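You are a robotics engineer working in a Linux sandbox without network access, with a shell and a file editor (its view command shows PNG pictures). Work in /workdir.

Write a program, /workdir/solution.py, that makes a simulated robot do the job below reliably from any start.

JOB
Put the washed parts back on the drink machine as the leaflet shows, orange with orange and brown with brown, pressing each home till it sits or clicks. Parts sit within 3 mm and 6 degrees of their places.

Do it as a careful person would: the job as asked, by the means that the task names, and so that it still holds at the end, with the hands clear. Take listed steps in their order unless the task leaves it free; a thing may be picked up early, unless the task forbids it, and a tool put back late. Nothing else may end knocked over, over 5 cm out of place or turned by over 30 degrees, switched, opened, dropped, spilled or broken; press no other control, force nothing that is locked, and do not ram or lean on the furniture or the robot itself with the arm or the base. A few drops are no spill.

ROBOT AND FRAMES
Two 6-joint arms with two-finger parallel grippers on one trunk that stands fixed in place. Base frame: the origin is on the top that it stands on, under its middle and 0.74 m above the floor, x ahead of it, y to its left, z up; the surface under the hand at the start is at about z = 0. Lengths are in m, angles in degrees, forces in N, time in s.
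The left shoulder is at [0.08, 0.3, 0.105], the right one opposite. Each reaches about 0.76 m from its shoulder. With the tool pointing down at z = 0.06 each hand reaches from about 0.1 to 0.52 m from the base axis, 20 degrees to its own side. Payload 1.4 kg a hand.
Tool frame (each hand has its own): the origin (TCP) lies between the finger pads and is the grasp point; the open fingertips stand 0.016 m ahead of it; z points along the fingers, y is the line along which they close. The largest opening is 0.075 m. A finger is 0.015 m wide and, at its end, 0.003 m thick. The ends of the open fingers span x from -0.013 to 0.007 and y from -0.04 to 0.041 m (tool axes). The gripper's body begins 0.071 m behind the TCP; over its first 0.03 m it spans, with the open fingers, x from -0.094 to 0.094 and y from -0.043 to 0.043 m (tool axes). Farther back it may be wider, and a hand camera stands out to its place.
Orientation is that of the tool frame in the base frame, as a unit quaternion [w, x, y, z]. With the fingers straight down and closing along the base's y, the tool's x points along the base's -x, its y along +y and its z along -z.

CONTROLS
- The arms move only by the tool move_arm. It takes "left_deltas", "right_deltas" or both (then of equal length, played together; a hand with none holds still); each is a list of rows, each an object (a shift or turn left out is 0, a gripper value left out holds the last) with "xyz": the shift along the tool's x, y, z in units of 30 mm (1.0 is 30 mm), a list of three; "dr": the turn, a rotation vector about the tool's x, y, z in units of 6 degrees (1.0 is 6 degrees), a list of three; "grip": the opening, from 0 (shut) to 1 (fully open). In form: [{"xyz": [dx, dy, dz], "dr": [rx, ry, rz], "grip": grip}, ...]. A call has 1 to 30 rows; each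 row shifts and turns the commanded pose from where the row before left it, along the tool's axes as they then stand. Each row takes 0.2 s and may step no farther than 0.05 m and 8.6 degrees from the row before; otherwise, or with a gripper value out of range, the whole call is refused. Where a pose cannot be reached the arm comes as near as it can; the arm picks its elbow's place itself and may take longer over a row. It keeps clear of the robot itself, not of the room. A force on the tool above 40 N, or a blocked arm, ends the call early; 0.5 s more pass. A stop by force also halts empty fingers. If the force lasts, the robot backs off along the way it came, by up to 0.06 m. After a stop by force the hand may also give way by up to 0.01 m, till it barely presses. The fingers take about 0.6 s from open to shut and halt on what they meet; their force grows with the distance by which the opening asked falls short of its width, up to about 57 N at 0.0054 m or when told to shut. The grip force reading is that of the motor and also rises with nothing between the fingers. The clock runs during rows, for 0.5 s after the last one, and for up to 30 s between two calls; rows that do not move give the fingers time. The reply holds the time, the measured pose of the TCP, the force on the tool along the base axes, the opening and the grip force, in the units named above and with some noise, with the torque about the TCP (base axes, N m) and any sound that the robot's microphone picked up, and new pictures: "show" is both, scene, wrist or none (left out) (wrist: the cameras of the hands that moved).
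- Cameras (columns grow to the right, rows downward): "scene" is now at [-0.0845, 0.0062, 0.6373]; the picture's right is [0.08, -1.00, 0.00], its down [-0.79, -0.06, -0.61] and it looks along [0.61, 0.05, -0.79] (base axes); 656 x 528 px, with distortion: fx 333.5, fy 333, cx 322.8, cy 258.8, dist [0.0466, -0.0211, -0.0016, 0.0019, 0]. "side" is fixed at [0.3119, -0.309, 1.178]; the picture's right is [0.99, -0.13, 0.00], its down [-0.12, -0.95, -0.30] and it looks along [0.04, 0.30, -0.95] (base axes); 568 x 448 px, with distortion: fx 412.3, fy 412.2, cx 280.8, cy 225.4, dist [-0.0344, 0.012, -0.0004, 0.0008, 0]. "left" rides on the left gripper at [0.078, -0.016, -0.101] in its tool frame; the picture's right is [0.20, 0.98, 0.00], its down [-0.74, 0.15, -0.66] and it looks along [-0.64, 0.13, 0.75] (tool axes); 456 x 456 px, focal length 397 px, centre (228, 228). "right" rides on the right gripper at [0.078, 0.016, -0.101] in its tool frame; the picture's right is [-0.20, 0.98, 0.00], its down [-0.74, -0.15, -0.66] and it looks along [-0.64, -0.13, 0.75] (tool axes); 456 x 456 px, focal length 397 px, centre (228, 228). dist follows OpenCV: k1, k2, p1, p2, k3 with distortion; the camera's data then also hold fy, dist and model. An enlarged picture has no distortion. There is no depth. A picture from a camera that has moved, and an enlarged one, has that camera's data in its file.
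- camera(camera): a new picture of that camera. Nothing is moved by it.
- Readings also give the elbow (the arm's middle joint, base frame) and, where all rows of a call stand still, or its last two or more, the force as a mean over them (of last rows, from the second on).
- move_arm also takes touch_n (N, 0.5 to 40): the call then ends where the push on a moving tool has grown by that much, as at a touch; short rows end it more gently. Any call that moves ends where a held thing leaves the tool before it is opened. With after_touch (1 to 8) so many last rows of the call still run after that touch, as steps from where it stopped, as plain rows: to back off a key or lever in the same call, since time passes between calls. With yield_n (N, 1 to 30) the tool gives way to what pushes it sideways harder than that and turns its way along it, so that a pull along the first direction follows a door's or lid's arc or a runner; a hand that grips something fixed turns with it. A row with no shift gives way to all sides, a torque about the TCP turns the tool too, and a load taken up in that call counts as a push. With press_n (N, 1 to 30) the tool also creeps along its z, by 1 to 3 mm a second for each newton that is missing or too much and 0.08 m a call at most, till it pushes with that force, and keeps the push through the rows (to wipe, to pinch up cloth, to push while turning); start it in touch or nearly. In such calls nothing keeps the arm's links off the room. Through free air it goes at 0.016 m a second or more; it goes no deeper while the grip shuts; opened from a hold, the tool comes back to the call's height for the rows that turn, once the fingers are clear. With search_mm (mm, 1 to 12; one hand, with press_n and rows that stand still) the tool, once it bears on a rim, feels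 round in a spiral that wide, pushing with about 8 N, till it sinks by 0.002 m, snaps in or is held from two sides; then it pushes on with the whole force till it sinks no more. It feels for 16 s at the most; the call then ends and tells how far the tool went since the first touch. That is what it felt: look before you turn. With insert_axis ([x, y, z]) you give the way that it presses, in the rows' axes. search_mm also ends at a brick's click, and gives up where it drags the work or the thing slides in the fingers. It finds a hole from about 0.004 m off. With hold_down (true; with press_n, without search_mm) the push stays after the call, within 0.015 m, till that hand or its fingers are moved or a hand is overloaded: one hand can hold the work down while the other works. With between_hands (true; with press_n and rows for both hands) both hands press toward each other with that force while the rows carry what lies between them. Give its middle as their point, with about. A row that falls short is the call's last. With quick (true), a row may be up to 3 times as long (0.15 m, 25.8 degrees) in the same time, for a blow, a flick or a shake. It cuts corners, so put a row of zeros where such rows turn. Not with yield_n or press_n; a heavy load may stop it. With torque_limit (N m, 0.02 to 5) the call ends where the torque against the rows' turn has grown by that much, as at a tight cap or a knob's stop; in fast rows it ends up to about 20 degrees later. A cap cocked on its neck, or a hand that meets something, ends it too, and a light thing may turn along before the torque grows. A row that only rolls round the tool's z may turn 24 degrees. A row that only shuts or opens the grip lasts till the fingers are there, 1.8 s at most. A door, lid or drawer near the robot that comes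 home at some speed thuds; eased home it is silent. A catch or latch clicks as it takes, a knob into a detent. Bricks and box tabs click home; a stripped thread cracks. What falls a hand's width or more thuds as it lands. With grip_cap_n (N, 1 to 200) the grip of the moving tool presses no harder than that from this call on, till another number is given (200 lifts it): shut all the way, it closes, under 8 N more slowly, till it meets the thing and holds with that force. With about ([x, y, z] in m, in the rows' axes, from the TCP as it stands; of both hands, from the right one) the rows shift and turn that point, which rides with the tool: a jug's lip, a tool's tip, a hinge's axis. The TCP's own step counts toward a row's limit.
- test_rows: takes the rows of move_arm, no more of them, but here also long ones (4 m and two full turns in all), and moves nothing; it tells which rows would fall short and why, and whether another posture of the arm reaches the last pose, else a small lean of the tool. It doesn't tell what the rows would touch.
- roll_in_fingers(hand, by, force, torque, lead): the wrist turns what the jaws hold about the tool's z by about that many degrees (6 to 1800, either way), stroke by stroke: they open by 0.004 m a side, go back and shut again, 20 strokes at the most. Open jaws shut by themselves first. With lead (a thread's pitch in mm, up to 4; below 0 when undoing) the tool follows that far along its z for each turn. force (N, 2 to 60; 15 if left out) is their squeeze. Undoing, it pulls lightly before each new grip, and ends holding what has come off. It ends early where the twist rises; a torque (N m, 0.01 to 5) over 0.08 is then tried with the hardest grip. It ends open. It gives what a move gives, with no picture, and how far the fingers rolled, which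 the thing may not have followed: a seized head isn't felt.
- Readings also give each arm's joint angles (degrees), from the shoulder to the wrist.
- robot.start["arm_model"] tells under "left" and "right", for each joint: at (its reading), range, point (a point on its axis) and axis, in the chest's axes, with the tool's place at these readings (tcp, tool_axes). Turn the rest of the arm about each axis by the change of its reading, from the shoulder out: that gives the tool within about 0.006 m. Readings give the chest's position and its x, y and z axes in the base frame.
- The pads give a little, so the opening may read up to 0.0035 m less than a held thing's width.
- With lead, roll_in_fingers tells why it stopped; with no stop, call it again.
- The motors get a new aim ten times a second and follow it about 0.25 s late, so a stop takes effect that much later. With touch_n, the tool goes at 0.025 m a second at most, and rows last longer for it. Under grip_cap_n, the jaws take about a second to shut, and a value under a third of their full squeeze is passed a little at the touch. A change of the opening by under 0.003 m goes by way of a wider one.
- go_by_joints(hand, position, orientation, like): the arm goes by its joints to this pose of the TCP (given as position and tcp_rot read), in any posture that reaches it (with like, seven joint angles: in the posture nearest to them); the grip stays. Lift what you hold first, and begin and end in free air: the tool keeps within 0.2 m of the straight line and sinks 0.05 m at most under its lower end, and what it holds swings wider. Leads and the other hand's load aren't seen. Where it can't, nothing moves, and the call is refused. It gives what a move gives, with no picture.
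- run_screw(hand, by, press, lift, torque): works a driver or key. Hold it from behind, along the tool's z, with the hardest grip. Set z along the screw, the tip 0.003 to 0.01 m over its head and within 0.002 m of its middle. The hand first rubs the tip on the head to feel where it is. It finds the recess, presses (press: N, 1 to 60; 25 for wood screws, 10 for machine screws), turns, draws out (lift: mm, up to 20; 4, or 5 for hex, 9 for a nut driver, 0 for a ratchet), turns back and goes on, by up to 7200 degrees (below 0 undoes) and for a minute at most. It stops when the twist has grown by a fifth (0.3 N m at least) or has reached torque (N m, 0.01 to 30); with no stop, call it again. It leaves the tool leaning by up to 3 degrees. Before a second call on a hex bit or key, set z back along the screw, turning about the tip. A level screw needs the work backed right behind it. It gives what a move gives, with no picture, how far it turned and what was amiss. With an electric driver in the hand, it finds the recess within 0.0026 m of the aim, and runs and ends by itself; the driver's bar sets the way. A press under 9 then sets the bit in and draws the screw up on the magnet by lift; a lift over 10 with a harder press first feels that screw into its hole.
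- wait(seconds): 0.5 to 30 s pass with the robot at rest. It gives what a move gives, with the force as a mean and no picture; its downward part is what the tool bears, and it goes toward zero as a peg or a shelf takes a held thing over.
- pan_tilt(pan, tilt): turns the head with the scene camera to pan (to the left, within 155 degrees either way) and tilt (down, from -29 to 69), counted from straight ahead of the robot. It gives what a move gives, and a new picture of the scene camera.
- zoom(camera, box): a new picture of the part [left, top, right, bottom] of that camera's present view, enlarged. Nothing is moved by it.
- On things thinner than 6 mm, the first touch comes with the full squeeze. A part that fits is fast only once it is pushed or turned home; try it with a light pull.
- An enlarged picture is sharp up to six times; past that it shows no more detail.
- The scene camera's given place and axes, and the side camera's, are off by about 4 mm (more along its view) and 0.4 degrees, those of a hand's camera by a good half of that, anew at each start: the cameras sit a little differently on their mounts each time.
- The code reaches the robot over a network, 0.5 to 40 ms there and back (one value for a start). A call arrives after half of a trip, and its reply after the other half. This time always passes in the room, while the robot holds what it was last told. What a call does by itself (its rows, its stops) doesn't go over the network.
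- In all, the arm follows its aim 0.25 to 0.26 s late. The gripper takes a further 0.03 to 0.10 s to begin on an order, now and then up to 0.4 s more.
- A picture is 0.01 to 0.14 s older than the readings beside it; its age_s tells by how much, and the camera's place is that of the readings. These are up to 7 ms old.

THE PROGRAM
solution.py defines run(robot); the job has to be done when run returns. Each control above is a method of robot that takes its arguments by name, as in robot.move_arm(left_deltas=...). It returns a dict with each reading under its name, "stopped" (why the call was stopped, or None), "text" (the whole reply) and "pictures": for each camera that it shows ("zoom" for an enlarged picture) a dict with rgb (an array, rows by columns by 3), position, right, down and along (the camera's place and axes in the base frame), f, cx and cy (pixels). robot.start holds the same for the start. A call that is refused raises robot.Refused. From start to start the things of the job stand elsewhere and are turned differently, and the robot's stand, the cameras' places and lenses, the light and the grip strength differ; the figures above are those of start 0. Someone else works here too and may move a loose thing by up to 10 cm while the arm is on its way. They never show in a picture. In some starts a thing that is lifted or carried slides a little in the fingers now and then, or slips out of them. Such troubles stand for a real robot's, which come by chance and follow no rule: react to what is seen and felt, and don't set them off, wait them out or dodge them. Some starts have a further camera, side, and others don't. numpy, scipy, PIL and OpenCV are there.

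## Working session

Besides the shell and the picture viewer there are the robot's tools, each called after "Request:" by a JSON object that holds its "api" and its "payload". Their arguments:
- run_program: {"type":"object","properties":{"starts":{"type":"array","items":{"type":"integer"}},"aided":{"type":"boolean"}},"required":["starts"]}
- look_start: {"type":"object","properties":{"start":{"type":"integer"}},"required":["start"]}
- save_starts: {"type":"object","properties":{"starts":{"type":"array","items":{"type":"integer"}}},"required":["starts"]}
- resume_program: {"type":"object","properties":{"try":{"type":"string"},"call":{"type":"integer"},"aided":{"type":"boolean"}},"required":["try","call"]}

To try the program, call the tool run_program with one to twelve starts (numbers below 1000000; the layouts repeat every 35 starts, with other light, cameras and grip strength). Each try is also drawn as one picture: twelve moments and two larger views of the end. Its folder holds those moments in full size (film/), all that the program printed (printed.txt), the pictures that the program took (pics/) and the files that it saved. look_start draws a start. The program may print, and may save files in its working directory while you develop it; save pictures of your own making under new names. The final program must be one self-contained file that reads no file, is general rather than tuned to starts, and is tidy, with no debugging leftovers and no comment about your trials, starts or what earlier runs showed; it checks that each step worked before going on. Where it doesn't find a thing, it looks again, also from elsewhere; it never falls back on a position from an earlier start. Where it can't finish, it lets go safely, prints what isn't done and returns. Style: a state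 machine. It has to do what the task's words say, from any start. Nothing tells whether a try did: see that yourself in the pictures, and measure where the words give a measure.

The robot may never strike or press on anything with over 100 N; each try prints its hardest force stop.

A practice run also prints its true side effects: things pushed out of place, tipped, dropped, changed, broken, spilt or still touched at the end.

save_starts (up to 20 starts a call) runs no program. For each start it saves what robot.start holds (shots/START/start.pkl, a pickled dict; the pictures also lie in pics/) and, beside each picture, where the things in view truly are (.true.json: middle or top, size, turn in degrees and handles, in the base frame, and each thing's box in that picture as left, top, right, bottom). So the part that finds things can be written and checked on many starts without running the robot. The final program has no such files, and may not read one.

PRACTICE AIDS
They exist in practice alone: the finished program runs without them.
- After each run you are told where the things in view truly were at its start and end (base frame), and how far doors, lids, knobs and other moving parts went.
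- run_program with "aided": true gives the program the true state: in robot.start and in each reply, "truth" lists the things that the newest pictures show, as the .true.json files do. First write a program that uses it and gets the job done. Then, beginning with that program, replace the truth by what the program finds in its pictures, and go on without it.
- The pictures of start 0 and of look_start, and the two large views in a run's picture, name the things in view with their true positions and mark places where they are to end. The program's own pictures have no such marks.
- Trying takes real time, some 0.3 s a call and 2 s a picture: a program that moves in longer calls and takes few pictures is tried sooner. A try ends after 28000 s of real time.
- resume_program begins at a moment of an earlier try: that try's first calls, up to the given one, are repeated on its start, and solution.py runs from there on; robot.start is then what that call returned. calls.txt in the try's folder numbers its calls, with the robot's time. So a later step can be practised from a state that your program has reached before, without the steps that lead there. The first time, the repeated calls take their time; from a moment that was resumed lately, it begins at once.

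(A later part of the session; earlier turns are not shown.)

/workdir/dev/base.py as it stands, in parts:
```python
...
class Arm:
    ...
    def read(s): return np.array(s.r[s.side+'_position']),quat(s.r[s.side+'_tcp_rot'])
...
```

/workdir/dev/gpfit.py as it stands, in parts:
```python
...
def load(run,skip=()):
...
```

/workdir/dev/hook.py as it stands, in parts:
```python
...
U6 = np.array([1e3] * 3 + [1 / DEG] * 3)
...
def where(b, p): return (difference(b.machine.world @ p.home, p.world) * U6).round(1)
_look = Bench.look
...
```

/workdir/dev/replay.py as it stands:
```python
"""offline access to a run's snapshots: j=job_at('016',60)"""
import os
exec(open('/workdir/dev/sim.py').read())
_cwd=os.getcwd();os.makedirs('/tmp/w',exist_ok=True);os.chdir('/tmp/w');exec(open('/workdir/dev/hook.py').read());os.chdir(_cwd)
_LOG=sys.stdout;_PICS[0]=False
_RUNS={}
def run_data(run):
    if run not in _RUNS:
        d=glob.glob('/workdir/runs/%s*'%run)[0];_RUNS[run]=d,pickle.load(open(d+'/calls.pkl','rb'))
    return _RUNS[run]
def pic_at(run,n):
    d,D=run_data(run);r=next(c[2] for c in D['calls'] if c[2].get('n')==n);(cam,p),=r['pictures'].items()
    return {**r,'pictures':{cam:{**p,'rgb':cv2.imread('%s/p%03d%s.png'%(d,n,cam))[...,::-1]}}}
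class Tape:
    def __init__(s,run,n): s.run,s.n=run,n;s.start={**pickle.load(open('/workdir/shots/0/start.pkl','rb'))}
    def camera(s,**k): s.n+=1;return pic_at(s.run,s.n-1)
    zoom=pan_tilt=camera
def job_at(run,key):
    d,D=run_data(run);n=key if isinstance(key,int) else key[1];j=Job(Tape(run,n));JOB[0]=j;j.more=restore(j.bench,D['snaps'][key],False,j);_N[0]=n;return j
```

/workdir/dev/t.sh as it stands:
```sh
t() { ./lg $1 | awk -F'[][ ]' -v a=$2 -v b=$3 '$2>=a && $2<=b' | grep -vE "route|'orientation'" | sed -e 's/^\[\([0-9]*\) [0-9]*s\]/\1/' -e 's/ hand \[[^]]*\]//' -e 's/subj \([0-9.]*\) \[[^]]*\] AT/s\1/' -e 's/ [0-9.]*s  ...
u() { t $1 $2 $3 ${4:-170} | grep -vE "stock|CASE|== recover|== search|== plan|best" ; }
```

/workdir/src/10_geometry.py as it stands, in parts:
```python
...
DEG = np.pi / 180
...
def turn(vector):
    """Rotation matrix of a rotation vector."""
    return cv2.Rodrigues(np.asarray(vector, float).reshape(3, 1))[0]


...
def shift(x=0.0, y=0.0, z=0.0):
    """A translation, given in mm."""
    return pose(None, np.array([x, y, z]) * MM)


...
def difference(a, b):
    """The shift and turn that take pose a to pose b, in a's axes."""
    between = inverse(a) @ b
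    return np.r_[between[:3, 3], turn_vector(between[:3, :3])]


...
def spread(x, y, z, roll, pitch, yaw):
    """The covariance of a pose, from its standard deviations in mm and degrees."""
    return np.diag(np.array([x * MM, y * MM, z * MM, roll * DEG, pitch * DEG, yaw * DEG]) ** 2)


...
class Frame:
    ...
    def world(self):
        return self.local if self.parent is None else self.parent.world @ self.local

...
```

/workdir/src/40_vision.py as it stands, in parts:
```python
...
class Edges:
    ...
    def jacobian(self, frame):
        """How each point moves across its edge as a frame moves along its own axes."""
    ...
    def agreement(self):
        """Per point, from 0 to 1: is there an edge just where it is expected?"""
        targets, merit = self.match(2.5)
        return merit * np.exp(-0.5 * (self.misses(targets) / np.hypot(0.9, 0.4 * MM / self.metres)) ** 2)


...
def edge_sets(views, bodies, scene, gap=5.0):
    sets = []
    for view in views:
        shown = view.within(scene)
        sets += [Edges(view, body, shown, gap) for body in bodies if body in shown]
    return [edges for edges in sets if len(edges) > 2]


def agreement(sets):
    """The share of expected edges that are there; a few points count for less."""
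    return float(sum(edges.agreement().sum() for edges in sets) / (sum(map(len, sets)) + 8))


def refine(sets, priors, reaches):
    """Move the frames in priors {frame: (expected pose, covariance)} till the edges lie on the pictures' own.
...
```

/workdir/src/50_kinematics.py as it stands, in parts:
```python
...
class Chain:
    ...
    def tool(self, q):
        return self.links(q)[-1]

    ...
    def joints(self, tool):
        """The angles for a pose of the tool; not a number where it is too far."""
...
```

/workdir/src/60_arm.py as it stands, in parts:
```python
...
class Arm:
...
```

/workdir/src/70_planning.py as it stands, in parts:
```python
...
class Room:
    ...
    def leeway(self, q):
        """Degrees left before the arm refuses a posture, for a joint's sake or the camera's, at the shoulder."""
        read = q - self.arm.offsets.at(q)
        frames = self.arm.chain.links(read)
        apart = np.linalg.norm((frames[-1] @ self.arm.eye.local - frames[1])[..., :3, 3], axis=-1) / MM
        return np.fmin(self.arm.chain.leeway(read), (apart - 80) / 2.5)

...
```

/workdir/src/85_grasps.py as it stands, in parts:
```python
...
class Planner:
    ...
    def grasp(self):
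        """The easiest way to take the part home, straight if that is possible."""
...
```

```bash
cd /workdir && grep -n "^def sweep" -A75 src/40_vision.py; grep -n "def auger_shape" -A12 src/30_shapes.py; grep -n "def chute_shape" -A16 src/30_shapes.py
```

```text
216:def sweep(sets, frame, grid, blur, count):
217-    """The best few poses of a frame, out of a grid of motions, that meet more edges than their neighbours."""
218-    trials = grid.reshape(-1, 4, 4)
219-    total = np.zeros(len(trials))
220-    for edges in sets:
221-        view = edges.view
222-        if edges.body.rides_on(frame) == view.rides_on(frame):
223-            continue
224-        moves = trials if edges.body.rides_on(frame) else np.linalg.inv(trials)
225-        moves = (inverse(view.world) @ frame.world @ moves @ inverse(frame.world) @ edges.body.world)
226-        points = (edges.points[:, None] + edges.sways).reshape(-1, 3)
227-        points = np.c_[points, np.ones(len(points))].astype(np.float32)
228-        slopes = view.slope(blur).reshape(-1, 6)
229-        for first in range(0, len(trials), 1000):
230-            some = moves[first:first + 1000, :3].astype(np.float32)
231-            pixels = view.pixels((points @ some.reshape(-1, 4).T).reshape(len(edges), -1, len(some), 3))
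232-            cells = np.clip(pixels + 0.5, 0, view.size - 1).astype(np.int32)
233-            merit = strength(edges.contrast(slopes[cells[..., 1] * view.size[0] + cells[..., 0]]) / 2)
234-            total[first:first + 1000] += np.where(view.shows(pixels[:, 0], 0), merit, 0.15).sum(0)
235-    peaks = np.flatnonzero(total == maximum_filter(total.reshape(grid.shape[:-2]), 3).ravel())
236-    return [{frame: frame.local @ trials[peak]} for peak in peaks[np.argsort(-total[peaks])[:count]]]
237-
238-
239-def poses_of(frames):
240-    return {frame: frame.local for frame in frames}
241-
242-
243-def assume(poses):
244-    for frame, local in poses.items():
245-        frame.local = local
246-
247-
248-def settle_on(views, bodies, scene, priors, starts, gap=7.0):
249-    """Refine from each of some starts {frame: pose}, and keep the outcome that agrees best.
250-
251-    Returns how well it agrees, and the covariances that remain."""
252-    before, outcomes = poses_of(priors), []
253-    for start in starts:
254-        assume({**before, **start})
255-        sets = edge_sets(views, bodies, scene, gap)
256-        left = refine(sets, priors, (9, 7, 5, 3))
257-        outcomes.append((agreement(sets), left, poses_of(priors)))
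258-    score, left, best = max(outcomes, key=lambda outcome: outcome[0])
259-    assume(best)
260-    return score, left
261-
262-
263-def likeness(view, body, scene):
264-    """How much of a body's outline is filled with its own colours, in the light that its surroundings show."""
265-    corners = view.project(carry(body.world, body.shape.bounds))
266-    pixels = np.array(list(product(*np.linspace(corners.min(0) - 8, corners.max(0) + 8, 36).T)))
267-    pixels = pixels[view.shows(pixels)]
268-    (depth, _, colour), alone = (trace(bodies, view.world[:3, 3], view.rays(pixels)) for bodies in (scene, [body]))
269-    known = colour[:, 0] >= 0
270-    own, around = known & (alone[0] == depth), known & (alone[0] > depth)
271-    if own.sum() < 8 or around.sum() < 8:
272-        return 0.0
273-    column, row = pixels.round().astype(int).T
274-    cast = np.log((view.rgb[row, column] + 15) / (colour + 15))
275-    cast = cast[own] - np.median(cast[around], axis=0)
276-    shiny = (colour[own] == STEEL).all(1)
277-    return float(np.mean((np.ptp(cast, axis=1) < 0.4) & (shiny | (abs(cast.mean(1) + 0.15) < 0.75))))
278-
279-
280-def painted(view, bodies):
281-    """A coarse picture of some bodies: their colours, and where they are."""
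282-    columns, rows = np.meshgrid(*(np.arange(1, size, 3) for size in view.size))
283-    depth, _, colour = trace(bodies, view.world[:3, 3], view.rays(np.c_[columns.ravel(), rows.ravel()]))
284-    picture = np.c_[colour, depth < FAR].reshape(*rows.shape, 4).astype(np.float32)
285-    return cv2.resize(picture, tuple(map(int, view.size)), interpolation=cv2.INTER_NEAREST)
286-
287-
288-def covered(view, bodies, border):
289-    return maximum_filter(painted(view, bodies)[..., 3], 2 * border + 1).astype(np.uint8)
290-
291-
89:def auger_shape(side):
90-    return Shape(Turned([(0, -75.3), (7.4, -75.3), (7.4, -54), (0, -54)], BLACK, axis="x"),
91-                 Turned([(6.9, -54), (6.9, 65)], UNKNOWN, axis="x"),
92-                 Turned([(6.9, 65), (2.5, 75.7), (0, 75.7)], DARK, axis="x"), ripple=13.5)
93-
94-
95-def chute_shape(side):
96-    tint = TINT[side]
97-    return Shape(box(both(24.8), both(20.4), (38.3, 42.9), tint), box((-24.8, -22.1), both(20.4), (0, 38.3), tint),
98-                 box(both(5, 14.8), both(5.9), (28.9, 38.3), tint, plain=True),
99-                 *(box((-24.8, 10.6), (17.7 * s, 20.4 * s), (0, 38.3), tint) for s in SIDES))
100-
101-
95:def chute_shape(side):
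96-    tint = TINT[side]
97-    return Shape(box(both(24.8), both(20.4), (38.3, 42.9), tint), box((-24.8, -22.1), both(20.4), (0, 38.3), tint),
98-                 box(both(5, 14.8), both(5.9), (28.9, 38.3), tint, plain=True),
99-                 *(box((-24.8, 10.6), (17.7 * s, 20.4 * s), (0, 38.3), tint) for s in SIDES))
100-
101-
102-def lid_shape(side):
103-    tint = TINT[side]
104-    return Shape(box(both(55.9), both(28.7), (5, 8), tint), box(both(23.9), both(6.5), (8, 20.2), tint),
105-                 box(both(50.8), both(23.9), (0, 5), tint))
106-
107-
108-def panel_shape(side):
109-    discs = [Turned([(0, -2.7), (11, -2.7)], TINT[s], (-50 * s, 0, 35), "y") for s in SIDES]
110-    return Shape(box(both(100), both(2.5), (0, 54.8), WHITE), *discs)
111-
```

```bash
cd /workdir && for s in 37 39 42 44 46; do echo "--- $s"; grep -E "heard|== press|== shove" runs/028_start$s/log.txt | sed -e 's/ t [0-9.]* F / /' -e 's/^\[\([0-9]*\) [0-9]*s\]/\1/' | awk '/==/{h=$3" "$4" "$5} /heard/{print h" | "$0}' | tail -9 | cut -c1-110; done; . dev/t.sh; u 028_start42 1136 1225 120 | grep -vE "^1(1[5-7])" ; python3 - <<'E'
import pickle
for r,a,b in (('028_start37',688,800),('028_start39',1160,1340),('028_start42',1130,1320)):
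    D=pickle.load(open('runs/%s/calls.pkl'%r,'rb'));last=None
    print(r)
    for name,kw,rep in D['calls']:
        n=rep.get('n',0);t=rep.get('truth')
        if not t or not a<=n<=b: continue
        ts=t['things'] if isinstance(t,dict) else t
        row=[(x['name'][:5],[round(v*1000) for v in x['centre']],x.get('tilt')) for x in ts if 'centre' in x and x['centre'][1]<0.03 and x['centre'][2]>.1 and x['name'] in('cocoa canister',)]
        if row and row!=last: print(' ',n,row);last=row
E
```

```text
--- 37
press left canister | 383    . l 11  [1.1, -4.0, 3.6] w 55.4/52 heard: snap
press right canister | 418    . r 11  [2.6, 2.7, 2.8] w 55.5/52 heard: snap
press left chute | 609    . l 10  [1.1, -3.8, 4.1] w 40.3/52 heard: snap
press right chute | 694    . r 10  [-0.5, -1.1, 0.0] w 40.5/52 heard: snap, pop
press right trap | 784    . r 12  [-0.3, 0.0, 2.3] w 52.7/52 heard: pop
press right trap | 785    . r 2  [-0.2, -3.4, -2.6] w 52.7/52 heard: snap
press left lid | 816    . l 11  [2.0, -2.2, 2.8] w 12.7/52 heard: snap
press left lid | 854    . r 8  [3.1, 4.3, 4.5] w 13.1/52 heard: snap
press right lid | 873    . r 11  [3.0, 6.5, 7.5] w 13.1/52 heard: snap
--- 39
shove left auger | 628    . r 20  [3.7, 2.1, 4.9] w 30.0/0 heard: thud
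press left chute | 1101    . l 10  [0.4, -2.4, 3.0] w 39.8/59 heard: snap
press right chute | 1170    . r 11  [1.4, 8.5, 7.4] w 40.2/60 heard: snap, pop
press right chute | 1241    . r 8  [-0.2, 1.2, 0.4] w 50.7/60 heard: pop
press right trap | 1260    . r 11  [-0.1, -2.2, 0.9] w 50.7/60 heard: pop
press right trap | 1261    . r 2  [0.1, 0.1, 0.4] w 50.7/60 heard: snap
press left lid | 1299    . l 11  [0.7, 0.2, 1.0] w 12.5/59 heard: snap
press right lid | 1345    . r 11  [5.5, 6.1, 8.9] w 12.8/60 heard: snap, snap
press right lid | 1365    . l 28  [-0.4, -1.8, 2.9] w 19.9/0 heard: thud
--- 42
press right trap | 356    . r 11  [0.9, -1.8, -0.3] w 52.7/54 heard: snap
press left canister | 391    . l 11  [2.6, -3.7, 4.6] w 55.7/54 heard: snap
press right canister | 514    . l 11  [0.5, -0.5, 0.1] w 55.5/54 heard: snap
shove left auger | 688    . r 12  [1.2, -2.1, -4.3] w 30.0/0 heard: thud
press left chute | 1095    . l 10  [1.8, -3.5, 5.2] w 40.5/54 heard: snap
press right chute | 1141    . r 11  [0.7, -1.0, 0.6] w 40.4/54 heard: snap, pop
press left lid | 1264    . l 11  [3.6, -2.4, 7.3] w 12.4/54 heard: snap
press left lid | 1307    . r 10  [2.2, 2.5, 3.7] w 12.7/54 heard: snap
press right lid | 1312    . r 11  [-1.2, -3.6, 0.5] w 12.7/54 heard: snap
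--- 44
press left nozzle | 218    . l 15  [-1.0, -0.9, 1.7] w 24.4/51 heard: snap
press right nozzle | 262    . r 15  [-0.3, 1.6, 3.6] w 25.6/51 heard: snap
press left canister | 527    . l 11  [4.2, -5.0, 7.2] w 55.6/50 heard: snap
press right canister | 563    . r 11  [2.3, 4.8, 4.4] w 55.6/51 heard: snap
press left chute | 792    . l 11  [1.3, -4.0, 4.0] w 40.5/50 heard: snap
press right chute | 856    . r 10  [0.4, 3.4, 1.9] w 40.4/50 heard: snap
press left lid | 894    . l 11  [5.7, -5.1, 10.6] w 12.6/51 heard: snap
press right lid | 944    . r 11  [-3.5, -4.2, -7.3] w 12.8/51 heard: snap
press right lid | 962    . l 11  [0.6, 0.8, -4.5] w 20.1/0 heard: thud
--- 46
press left nozzle | 183    . l 14  [-0.4, -0.6, 5.2] w 24.8/59 heard: snap
press right nozzle | 211    . r 15  [0.0, 1.4, 6.6] w 25.8/59 heard: snap
press left canister | 372    . l 11  [0.5, -1.7, 1.7] w 55.2/59 heard: snap
press right canister | 416    . r 11  [3.4, 4.3, 4.7] w 55.6/59 heard: snap
press left chute | 642    . l 10  [2.3, -4.1, 5.5] w 40.1/60 heard: snap
press right chute | 708    . r 10  [0.0, 1.7, 1.5] w 40.2/59 heard: snap
press left lid | 752    . l 11  [0.2, -2.2, 2.8] w 12.6/59 heard: snap
press right lid | 802    . r 11  [4.3, 7.0, 9.6] w 12.5/59 heard: snap
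1140 r+ 0.72 s0.67 [0.2 0.5 2.6 1 0 0.1] T [0 0 3] -90,1 ERR [0.3 -0.1 0 ] 
1141  r 11 t 2765.1 F [0.7, -1.0, 0.6] w 40.4/54 heard: snap, pop
1145 r+ 0.71 s0.68 [-0.1 0.2 1.5 0.8 0 0.3] T [0 0 2] -90,1 ERR [0 -0.3 -0.1] 
1180 r+ 0.66 s0.66 [-0.3 0.1 0.6 0.7 -0.4 0.3] T [-1 0 1] -90,2 ERR [0.6 -0.4 0 ] 
1180 == release right chute
1182 == check right chute
1185 r+ 0.72 s0.68 [-0.4 0.2 1.7 0.1 0 0.6] T [-1 0 2] -90,1 ERR [0.7 -0.1 0.1] 
1185 TROUBLE (a latch has let go) [check]
1188 == pick right trap grasp right 2.4 [-7 0 22 0 135 0] 53.8 False False
1190 r 0.69 s0.71 [0.4 -0.6 -0.2 0.3 0.1 0 ] T [0 -1 0] -150,0 ERR [0.1 0.3 -0.4] GONE [right auger] 
1197 shifted right trap 0.39 [2.9 -1.2 0 1.3 -0.1 0.8]
1197 r 0.65 s0.69 [3 -1.6 0.2 2 -0.1 15.7] T [0 -2 0] -150,2 ERR [2.8 0.1 0 ] 
1197 == lift right trap
1199 r 0.55 s0.59 [1.9 -3.3 31.7 0.7 0.2 14.6] T [-1 -4 32] -150,2 ERR [2.7 0.6 -0.5] GONE [right cani
1199 == carry right trap
1204 l 0.59
1208 r+ 0.66 s0.53 [-4.1 -2.5 19.3 0 -0.5 0.2] T [-5 -3 19] -150,1 ERR [0.6 0.5 0.1] 
1208 == align right trap
1212 r+ 0.68 s0.49 [-0.1 -0.5 6.5 -0.7 0.7 0.2] T [-1 0 6] -150,2 ERR [0.7 -0.4 0.3] GONE [right 
1212 == enter right trap
1216 r+ 0.65 s0.62 [2 -0.4 0.8 0.2 -1 -0.1] T [1 0 0] -150,1 ERR [0.6 -0.5 0.6] GONE [right auger] 
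1216 == press right trap
1221 r+ 0.65 s0.64 [1.5 -0.2 0.3 -0.2 0.3 -0.2] T [1 0 0] -150,1 ERR [0.3 -0.2 0.1] GONE [righ
028_start37
  688 [('cocoa', [375, -10, 212], 0)]
  729 [('cocoa', [375, -11, 212], 0)]
  752 [('cocoa', [379, -11, 224], 11)]
  756 [('cocoa', [375, -10, 216], 4)]
  759 [('cocoa', [376, -10, 216], 4)]
  763 [('cocoa', [374, -10, 213], 1)]
  764 [('cocoa', [375, -10, 213], 0)]
  768 [('cocoa', [376, -10, 214], 2)]
  769 [('cocoa', [374, -10, 213], 1)]
  770 [('cocoa', [375, -10, 214], 1)]
  771 [('cocoa', [375, -10, 214], 0)]
  775 [('cocoa', [374, -10, 213], 1)]
028_start39
  1160 [('cocoa', [375, -10, 212], 0)]
  1170 [('cocoa', [375, -10, 212], 1)]
  1171 [('cocoa', [375, -10, 213], 1)]
  1180 [('cocoa', [375, -11, 213], 1)]
  1181 [('cocoa', [375, -10, 213], 1)]
  1185 [('cocoa', [374, -11, 213], 1)]
  1190 [('cocoa', [374, -10, 213], 1)]
  1195 [('cocoa', [374, -11, 213], 1)]
  1215 [('cocoa', [374, -10, 213], 1)]
  1228 [('cocoa', [379, -11, 225], 12)]
  1231 [('cocoa', [379, -11, 226], 12)]
  1232 [('cocoa', [378, -9, 218], 5)]
  1239 [('cocoa', [374, -10, 213], 1)]
  1240 [('cocoa', [375, -10, 213], 0)]
  1246 [('cocoa', [374, -10, 213], 1)]
  1319 [('cocoa', [375, -10, 213], 0)]
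  1320 [('cocoa', [374, -10, 213], 1)]
  1329 [('cocoa', [375, -10, 213], 1)]
  1340 [('cocoa', [374, -10, 213], 1)]
028_start42
  1130 [('cocoa', [375, -10, 212], 0)]
  1142 [('cocoa', [375, -10, 212], 1)]
  1144 [('cocoa', [375, -10, 213], 1)]
  1146 [('cocoa', [375, -11, 213], 1)]
  1151 [('cocoa', [373, -10, 214], 3)]
  1161 [('cocoa', [374, -11, 213], 1)]
  1176 [('cocoa', [374, -11, 213], 2)]
  1181 [('cocoa', [374, -10, 213], 1)]
  1198 [('cocoa', [379, -11, 225], 12)]
  1201 [('cocoa', [379, -11, 226], 12)]
  1202 [('cocoa', [373, -10, 220], 6)]
  1203 [('cocoa', [373, -10, 219], 6)]
  1209 [('cocoa', [376, -10, 216], 4)]
  1302 [('cocoa', [376, -11, 216], 4)]
  1303 [('cocoa', [374, -10, 213], 1)]
  1307 [('cocoa', [375, -10, 212], 0)]
```

```bash
cd /workdir && cat dev/finds.py; cat > /tmp/a44.py <<'E'
exec(open('/workdir/dev/replay.py').read())
d,D=run_data('028_start44')
for name,kw,rep in D['calls']:
    n=rep.get('n',0)
    if 677<=n<=691 or 708<=n<=720:
        if 'right_position' in rep and name=='move_arm': print(n,np.round(np.array(rep['right_position'])*1e3,1),rep['right_width'])
E
python3 /tmp/a44.py; . dev/t.sh; t 028_start39 78 125 170 | grep -vE "stock|== recover|== search"; ls runs/028_start44/v72*.jpg runs/028_start44/v70*.jpg
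```

```text
import os;os.environ['OMP_NUM_THREADS']='1';os.environ['OPENBLAS_NUM_THREADS']='1'
exec(open('/workdir/dev/replay.py').read())
cv2.setNumThreads(1);_LOG=open('/dev/null','w')
_am=Search.among
Search.among=lambda s,*a:(_am(s,*a),s)[1]
def rep(s,truth):
    p=s.part;x=s.best;mid=carry(x.place,p.shape.middle);eye=x.eye if x.eye is not None else mid+1
    off=min(np.linalg.norm(np.cross(mid-t['centre'],unit(mid-eye))) for t in truth)/MM
    return '%s%.2f/%.1f off %3.0f tilt %3.0f'%('T' if off<12 else 'f',x.rating,x.weight,off,lean(x.place))
def show(S,st,n):
    if S.best.rating>.36:
        b=S.bench;v=View(pic_at(run,n)['pictures']['zoom'],b.head);v.overlook(S.others);S.part.put(S.best.place);im=overlay(v,edge_sets([v],[S.part],b.scene,3));S.part.put(S.start);cv2.imwrite('/tmp/w/F%s_%d_%s_%.2f.png'%(st,n,S.part.name,S.best.rating),im[...,::-1])
for st in sys.argv[1:]:
    run='026_start%s'%st;d,D=run_data(run);seen=set();keys=[k for k in D['snaps'] if isinstance(k,tuple)]
    cases=[k for k in keys if k[0]=='case']
    for key,nxt in zip(cases,cases[1:]+[(0,1e9)]):
        n=key[1];m=pickle.loads(D['snaps'][key])['more'];truth=m['truth']
        if not truth: continue
        tag=(m['subject'],tuple(np.round(np.array(truth[0]['centre'])/.01)))
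        if tag in seen or (truth[0].get('tilt')==0 and n not in(59,568,852,1552,35)): continue
        seen.add(tag);j=job_at(run,key);b=j.bench;p=b.parts[m['subject']];out=[];t0=time.time()
        for k in keys:
            if k[0]=='search' and n<k[1]<nxt[1] and pickle.loads(D['snaps'][k])['more']['subject']==m['subject']:
                b.robot.n=k[1];out.append('near '+rep(Search(b,p).nearby(),truth));break
        b.robot.n=n+1;out.append('| truth '+rep(Search(b,p).among('scene',b.overview,b.overview.project(np.array(truth[0]['centre']))),truth))
        if time.time()-t0<20:
          for k in keys:
            if k[0]=='search_all' and n<k[1]<nxt[1] and (mm:=pickle.loads(D['snaps'][k])['more'])['subject']==m['subject']:
                for i,px in enumerate(mm['pixels'][0][:4]):
                    try:
                        b.robot.n=k[1]+i
                        if 'zoom' not in pic_at(run,k[1]+i)['pictures']: break
                        S=Search(b,p);v=View(pic_at(run,k[1]+i)['pictures']['zoom'],b.head)
                        if v.focal[0]>2.2*b.overview.focal[0]*400/(p.size+140)*1.3: continue
                        out.append('| '+rep(S.among('scene',b.overview,px),truth)[:10]);show(S,st,k[1]+i)
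                    except Exception as e: break
                break
        print(st,n,p.title,'tilt',truth[0].get('tilt'),*out,'%.0fs'%(time.time()-t0),flush=True)
678 [272.7 -14.5 203.3] 0.028
679 [271.5 -15.8 208.7] 0.028
680 [272.5 -16.2 203.4] 0.028
681 [272.2 -14.3 208.6] 0.028
682 [272.1 -14.3 208.7] 0.0143
683 [281.1 -14.  208.5] 0.0143
684 [282.1 -14.4 208.9] 0.0143
685 [282.7 -14.7 208.8] 0.0143
686 [282.2 -14.7 208.6] 0.0143
687 [288.8 -15.7 208.7] 0.0143
688 [294.3 -15.9 208.4] 0.0143
689 [294.3 -13.2 209.5] 0.0294
690 [273.1 -11.4 207.4] 0.0294
691 [255.8 -12.1 214.3] 0.0294
709 [290.8 -17.2 203.2] 0.0291
710 [290.  -14.1 204.9] 0.0291
711 [289.9 -14.1 204.9] 0.0143
712 [280.5 -14.4 204.7] 0.0143
713 [282.  -15.3 205.6] 0.0143
714 [280.9 -14.6 204.7] 0.0143
715 [281.9 -15.4 206.3] 0.0143
716 [290.  -14.9 204.8] 0.0143
717 [293.8 -15.1 204.2] 0.0143
718 [294.5 -14.2 205.4] 0.0284
719 [273.9 -11.3 207.9] 0.0284
720 [253.8 -10.  222.3] 0.0284
78 r 0.77 subj 0.78 [0.8 0 0 0 0 -0.2] T [298 -307 -9] -88,0 ERR [0.9 -0.3 -0.7] 
83 r 0.7 subj 0.62 [0 0.5 0 0 0 0.1] T [297 -306 -9] -88,0 ERR [1.8 -0.8 -0.7] 
83 == lift grille
85 r 0.74 subj 0.67 [-0.3 -0.3 0.3 0.1 -0.1 -0.3] T [295 -306 24] -88,1 ERR [0.4 -1.3 -0.2] 
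85 == set_down grille
87  r 30 t 162.8 F [-3.2, -1.3, -0.1] w 0.0/46 stopped in row 16 (right hand): the held thing left the tool; the commanded pose is now the measured one
87 TROUBLE (stopped in row 16 (right hand): the held thing left the tool; the commanded pose is now the measured one) [set_down, go, travel, send, call, call]
98 CASE 97 grille [([0.591, -0.245, 0.019], -57.0, 169)]
99 nearby grille best 0.35 w 2.63 [605 -247 18] up [0 0 1]
108 among grille best 0.60 w 2.71 [276 50 20] up [-0.34 0.18 -0.92] 207.2s [[404.0, 202.0], [595.0, 394.0], [298.0, 299.0], [655.0, 379.0], [605.0, 325.0], [380.0, 233.0]
108 search grille True [-302.9 321.9 36.8 -2.4 159.3 15.5] NOW [267 48 35] TRUE off [314 -286 -9] -57,169 ERR [-324.3 293.4 16.3]
108 == plan grille
108 TROUBLE (no grip reaches it) [plan]
119 CASE 118 grille [([0.591, -0.245, 0.019], -57.0, 169)]
120 nearby grille best 0.64 w 3.44 [279 27 35] up [-0.34 0.18 -0.92]
120 search grille True [-10.4 -21.7 -3.2 -0.1 0 -0.2] NOW [277 27 38] TRUE off [314 -286 -9] -57,169 ERR [-313.6 271.8 18.8]
120 == plan grille
120 TROUBLE (no grip reaches it) [plan]
runs/028_start44/v701.jpg
runs/028_start44/v708.jpg
runs/028_start44/v723.jpg
runs/028_start44/v726.jpg
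```

View /workdir/runs/028_start44/v723.jpg

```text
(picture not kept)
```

```bash
cd /workdir; cat > /tmp/b44.py <<'E'
import os;os.environ['OMP_NUM_THREADS']='1';os.environ['OPENBLAS_NUM_THREADS']='1'
exec(open('/workdir/dev/replay.py').read())
_LOG=open('/dev/null','w')
for run,n in (('028_start44',721),('028_start44',692),('028_start40',651)):
    j=job_at(run,('pre',n));b=j.bench;p=b.parts[j.more['subject']];arm=b.arms[j.more['side']]
    b.robot.n=n
    _look(b,arm,p,b.arms[-arm.side]);print(run,n,where(b,p),b.sights[p],[len(e) for e in b.seen if e.body is p])
    row=[]
    for x in range(-14,4):
        p.local=shift(x)@p.home;sets=edge_sets(b.views,[p],b.scene,6);refine(sets,{p:(p.local,spread(.1,.7,.7,.1,.3,.3))},(5,3));row.append('%d:%.2f'%(x,agreement(sets)))
    print(*row)
E
timeout 100 python3 /tmp/b44.py; sed -n '/^class Edges/,/^def refine/p' src/40_vision.py
```

```text
028_start44 721 [-2.6  0.1 -0.2  0.  -0.1 -0. ] 0.490591235767096 [23, 25, 6]
-14:0.40 -13:0.41 -12:0.42 -11:0.44 -10:0.44 -9:0.46 -8:0.59 -7:0.56 -6:0.59 -5:0.60 -4:0.57 -3:0.56 -2:0.55 -1:0.48 0:0.44 1:0.44 2:0.42 3:0.39
028_start44 692 [-2.4  1.2 -0.4  0.   0.2 -0.2] 0.6484802462541672 [19, 27, 6]
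-14:0.32 -13:0.37 -12:0.34 -11:0.34 -10:0.33 -9:0.35 -8:0.34 -7:0.34 -6:0.39 -5:0.44 -4:0.45 -3:0.55 -2:0.62 -1:0.52 0:0.51 1:0.51 2:0.49 3:0.48
028_start40 651 [ 0.1 -0.1 -0.   0.  -0.   0. ] 0.6670209568049045 [24, 25, 6]
-14:0.36 -13:0.38 -12:0.38 -11:0.37 -10:0.41 -9:0.38 -8:0.41 -7:0.43 -6:0.55 -5:0.56 -4:0.58 -3:0.59 -2:0.57 -1:0.64 0:0.68 1:0.64 2:0.60 3:0.59
class Edges:
    """Points on the edges of a body that a view should show, and the colour step at each."""

    def __init__(self, view, body, scene, gap=5.0):
        self.view, self.body = view, body
        to_view = inverse(view.world) @ body.world
        points, ways = body.shape.edges(inverse(to_view)[:3, 3])
        local = carry(to_view, points)
        pixels = view.pixels(local)
        step = view.pixels(carry(to_view, points + ways * EDGE_STEP)) - pixels
        length = np.minimum(np.linalg.norm(step, axis=1), gap)
        due = np.diff(np.floor(np.cumsum(length) / gap), prepend=0) > 0
        index = np.flatnonzero(due & view.shows(pixels) & (local[:, 2] > 0.03))
        across = unit(step[index])[:, ::-1] * [1, -1]
        eye = view.world[:3, 3]
        sides = np.vstack([pixels[index] + across * offset for offset in (0, -0.9, 0.9)])
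        depth, normal, colour = (a.reshape(3, len(index), *a.shape[1:])
                                 for a in trace(scene, eye, view.rays(sides)))
        distance = np.linalg.norm(local[index], axis=1)
        clear = (depth[0] > distance - 0.7 * MM) & (depth[1:].min(0) > distance - 6 * MM)
        real = ((abs(depth[1] - depth[2]) > 3 * MM) | ((normal[1] * normal[2]).sum(1) < 0.85)
                | (colour[1] != colour[2]).any(1))
        tone = colour * (0.62 + 0.38 * np.clip(normal[..., 2:], -0.3, 1))
        rise = (tone[2] - tone[1]) / ((tone[2] + tone[1]).mean(1, keepdims=True) / 2 + 25)
        known = (colour[1:, :, 0] >= 0).all(0)
        signed = known & (np.linalg.norm(rise, axis=1) > 0.3)
        keep = clear & real
        self.index = index[keep]
        self.points, self.across, self.signed = points[self.index], across[keep], signed[keep]
        self.sways = body.shape.sways[:, None] * ways[self.index, None] * (abs(ways[self.index, None, :1]) > 0.99)
        tint = unit(np.where(signed[:, None], rise, 1.0))[keep]
        along = self.across[:, ::-1] * [-1, 1]
        self.probes = np.stack([(way[:, :, None] * tint[:, None]).reshape(-1, 6)
                                for way in (self.across, along)], -1).astype(np.float32)
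        self.metres = distance[keep] / view.focal[0]

    def __len__(self):
        return len(self.points)

    def local(self):
        return carry(inverse(self.view.world) @ self.body.world, self.points)

    def contrast(self, slopes):
        """How well gradients (for each point, sway and trial) agree with the expected edges."""
        both = slopes.reshape(len(self), -1, 6) @ self.probes
        rise = both[..., 0]
        rise = np.maximum(rise, -rise * np.where(self.signed, 0.2, 1.0).astype(np.float32)[:, None])
        return np.maximum(rise - 0.7 * abs(both[..., 1]), 0).reshape(*self.sways.shape[:2], -1).max(1)

    def match(self, reach):
        """The likeliest edge within reach of each point: its pixel and its strength."""
        blur = 1.0 if reach < 6 else 1.6
        offsets = np.arange(-np.ceil(reach) - 1, np.ceil(reach) + 1.1, 0.5 if reach < 6 else 1.0)
        pixels = self.view.pixels(self.local())
        swayed = self.view.project(carry(self.body.world, self.points[:, None] + self.sways))
        grid = (swayed[:, :, None] + offsets[:, None] * self.across[:, None, None]).astype(np.float32)
        rise = self.contrast(cv2.remap(self.view.slope(blur), grid.reshape(len(self), -1, 2), None, cv2.INTER_LINEAR))
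        before, middle, after = rise[:, :-2], rise[:, 1:-1], rise[:, 2:]
        merit = strength(middle) * ((middle >= before) & (middle > after))
        best = (merit * np.exp(-(offsets[1:-1] / reach) ** 2 * 1.5)).argmax(1)
        rows = np.arange(len(self))
        before, middle, after = before[rows, best], middle[rows, best], after[rows, best]
        fine = np.clip((before - after) / (2 * np.minimum(before + after - 2 * middle, -1e-6)), -0.5, 0.5)
        offset = offsets[1:-1][best] + fine * (offsets[1] - offsets[0])
        return pixels + offset[:, None] * self.across, merit[rows, best]

    def misses(self, targets):
        return ((targets - self.view.pixels(self.local())) * self.across).sum(1)

    def jacobian(self, frame):
        """How each point moves across its edge as a frame moves along its own axes."""
        sign = self.body.rides_on(frame) - self.view.rides_on(frame)
        if not sign:
            return np.zeros((len(self), 6))
        local = self.local()
        scaled = self.across * self.view.focal / local[:, 2:]
        push = np.c_[scaled, -(scaled * local[:, :2]).sum(1) / local[:, 2]]
        to_frame = inverse(frame.world) @ self.view.world
        push = push @ to_frame[:3, :3].T
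        return sign * np.c_[push, np.cross(carry(to_frame, local), push)]

    def agreement(self):
        """Per point, from 0 to 1: is there an edge just where it is expected?"""
        targets, merit = self.match(2.5)
        return merit * np.exp(-0.5 * (self.misses(targets) / np.hypot(0.9, 0.4 * MM / self.metres)) ** 2)


def strength(rise):
    return rise * rise / (rise * rise + 0.01)


def edge_sets(views, bodies, scene, gap=5.0):
    sets = []
    for view in views:
        shown = view.within(scene)
        sets += [Edges(view, body, shown, gap) for body in bodies if body in shown]
    return [edges for edges in sets if len(edges) > 2]


def agreement(sets):
    """The share of expected edges that are there; a few points count for less."""
    return float(sum(edges.agreement().sum() for edges in sets) / (sum(map(len, sets)) + 8))


def refine(sets, priors, reaches):
```

```bash
cd /workdir && cat > /tmp/nan.py <<'E'
import os;os.environ['OMP_NUM_THREADS']='1';os.environ['OPENBLAS_NUM_THREADS']='1'
exec(open('/workdir/dev/replay.py').read())
run='028_start36';j=job_at(run,('pre',21));b=j.bench;arm=b.arms[j.more['side']];p=b.parts[j.more['subject']]
print(arm.q/DEG,arm.read/DEG,arm.chain.leeway(arm.q),arm.chain.limits/DEG)
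_l=Arm.learn
def learn(a,c): print('fit',difference(a.chain.tool(a.q),a.hand.local)*U6,a.chain.joints(a.hand.local)/DEG,np.linalg.cond(a.chain.jacobian(a.q)))
Arm.learn=learn;_look(b,arm,p)
print(arm.chain.joints(p.world@j.grasp.turn@j.grasp.grip)/DEG)
E
timeout 100 python3 /tmp/nan.py; sed -n '/^def way_out/,/^def scattered/p' src/70_planning.py | head -5
```

```text
[  4.25  62.5   21.7   89.94  70.36 -84.31] [  3.87  58.22  29.71  85.59  70.11 -85.4 ] -10.300699625301244 [[-148.  -88.    2.  -88.    2. -118.]
 [ 173.  118.  175.   88.  178.  118.]]
fit [ 1.62  3.28 -2.46  0.06  0.51 -0.12] [  4.12    nan    nan    nan  70.85 -84.37] 131.0809310049706
[  4.46  57.82  39.21  81.1   70.11 -84.5 ]
def way_out(arm, hand, width, bodies):
    """Joint angles along a straight way from a pose of the hand to where its fingers are free to open and shut."""
    steps = np.array(list(product((0, 15, 30, 45, 60), (0, 20, 40, 65), (0, 20), (0, 8))))
    lines = np.array([arm.line(shift(-back, 0, up) @ hand @ shift(z=-out) @ spin(y=-pitch), hand)
                      for up, out, back, pitch in steps])
```

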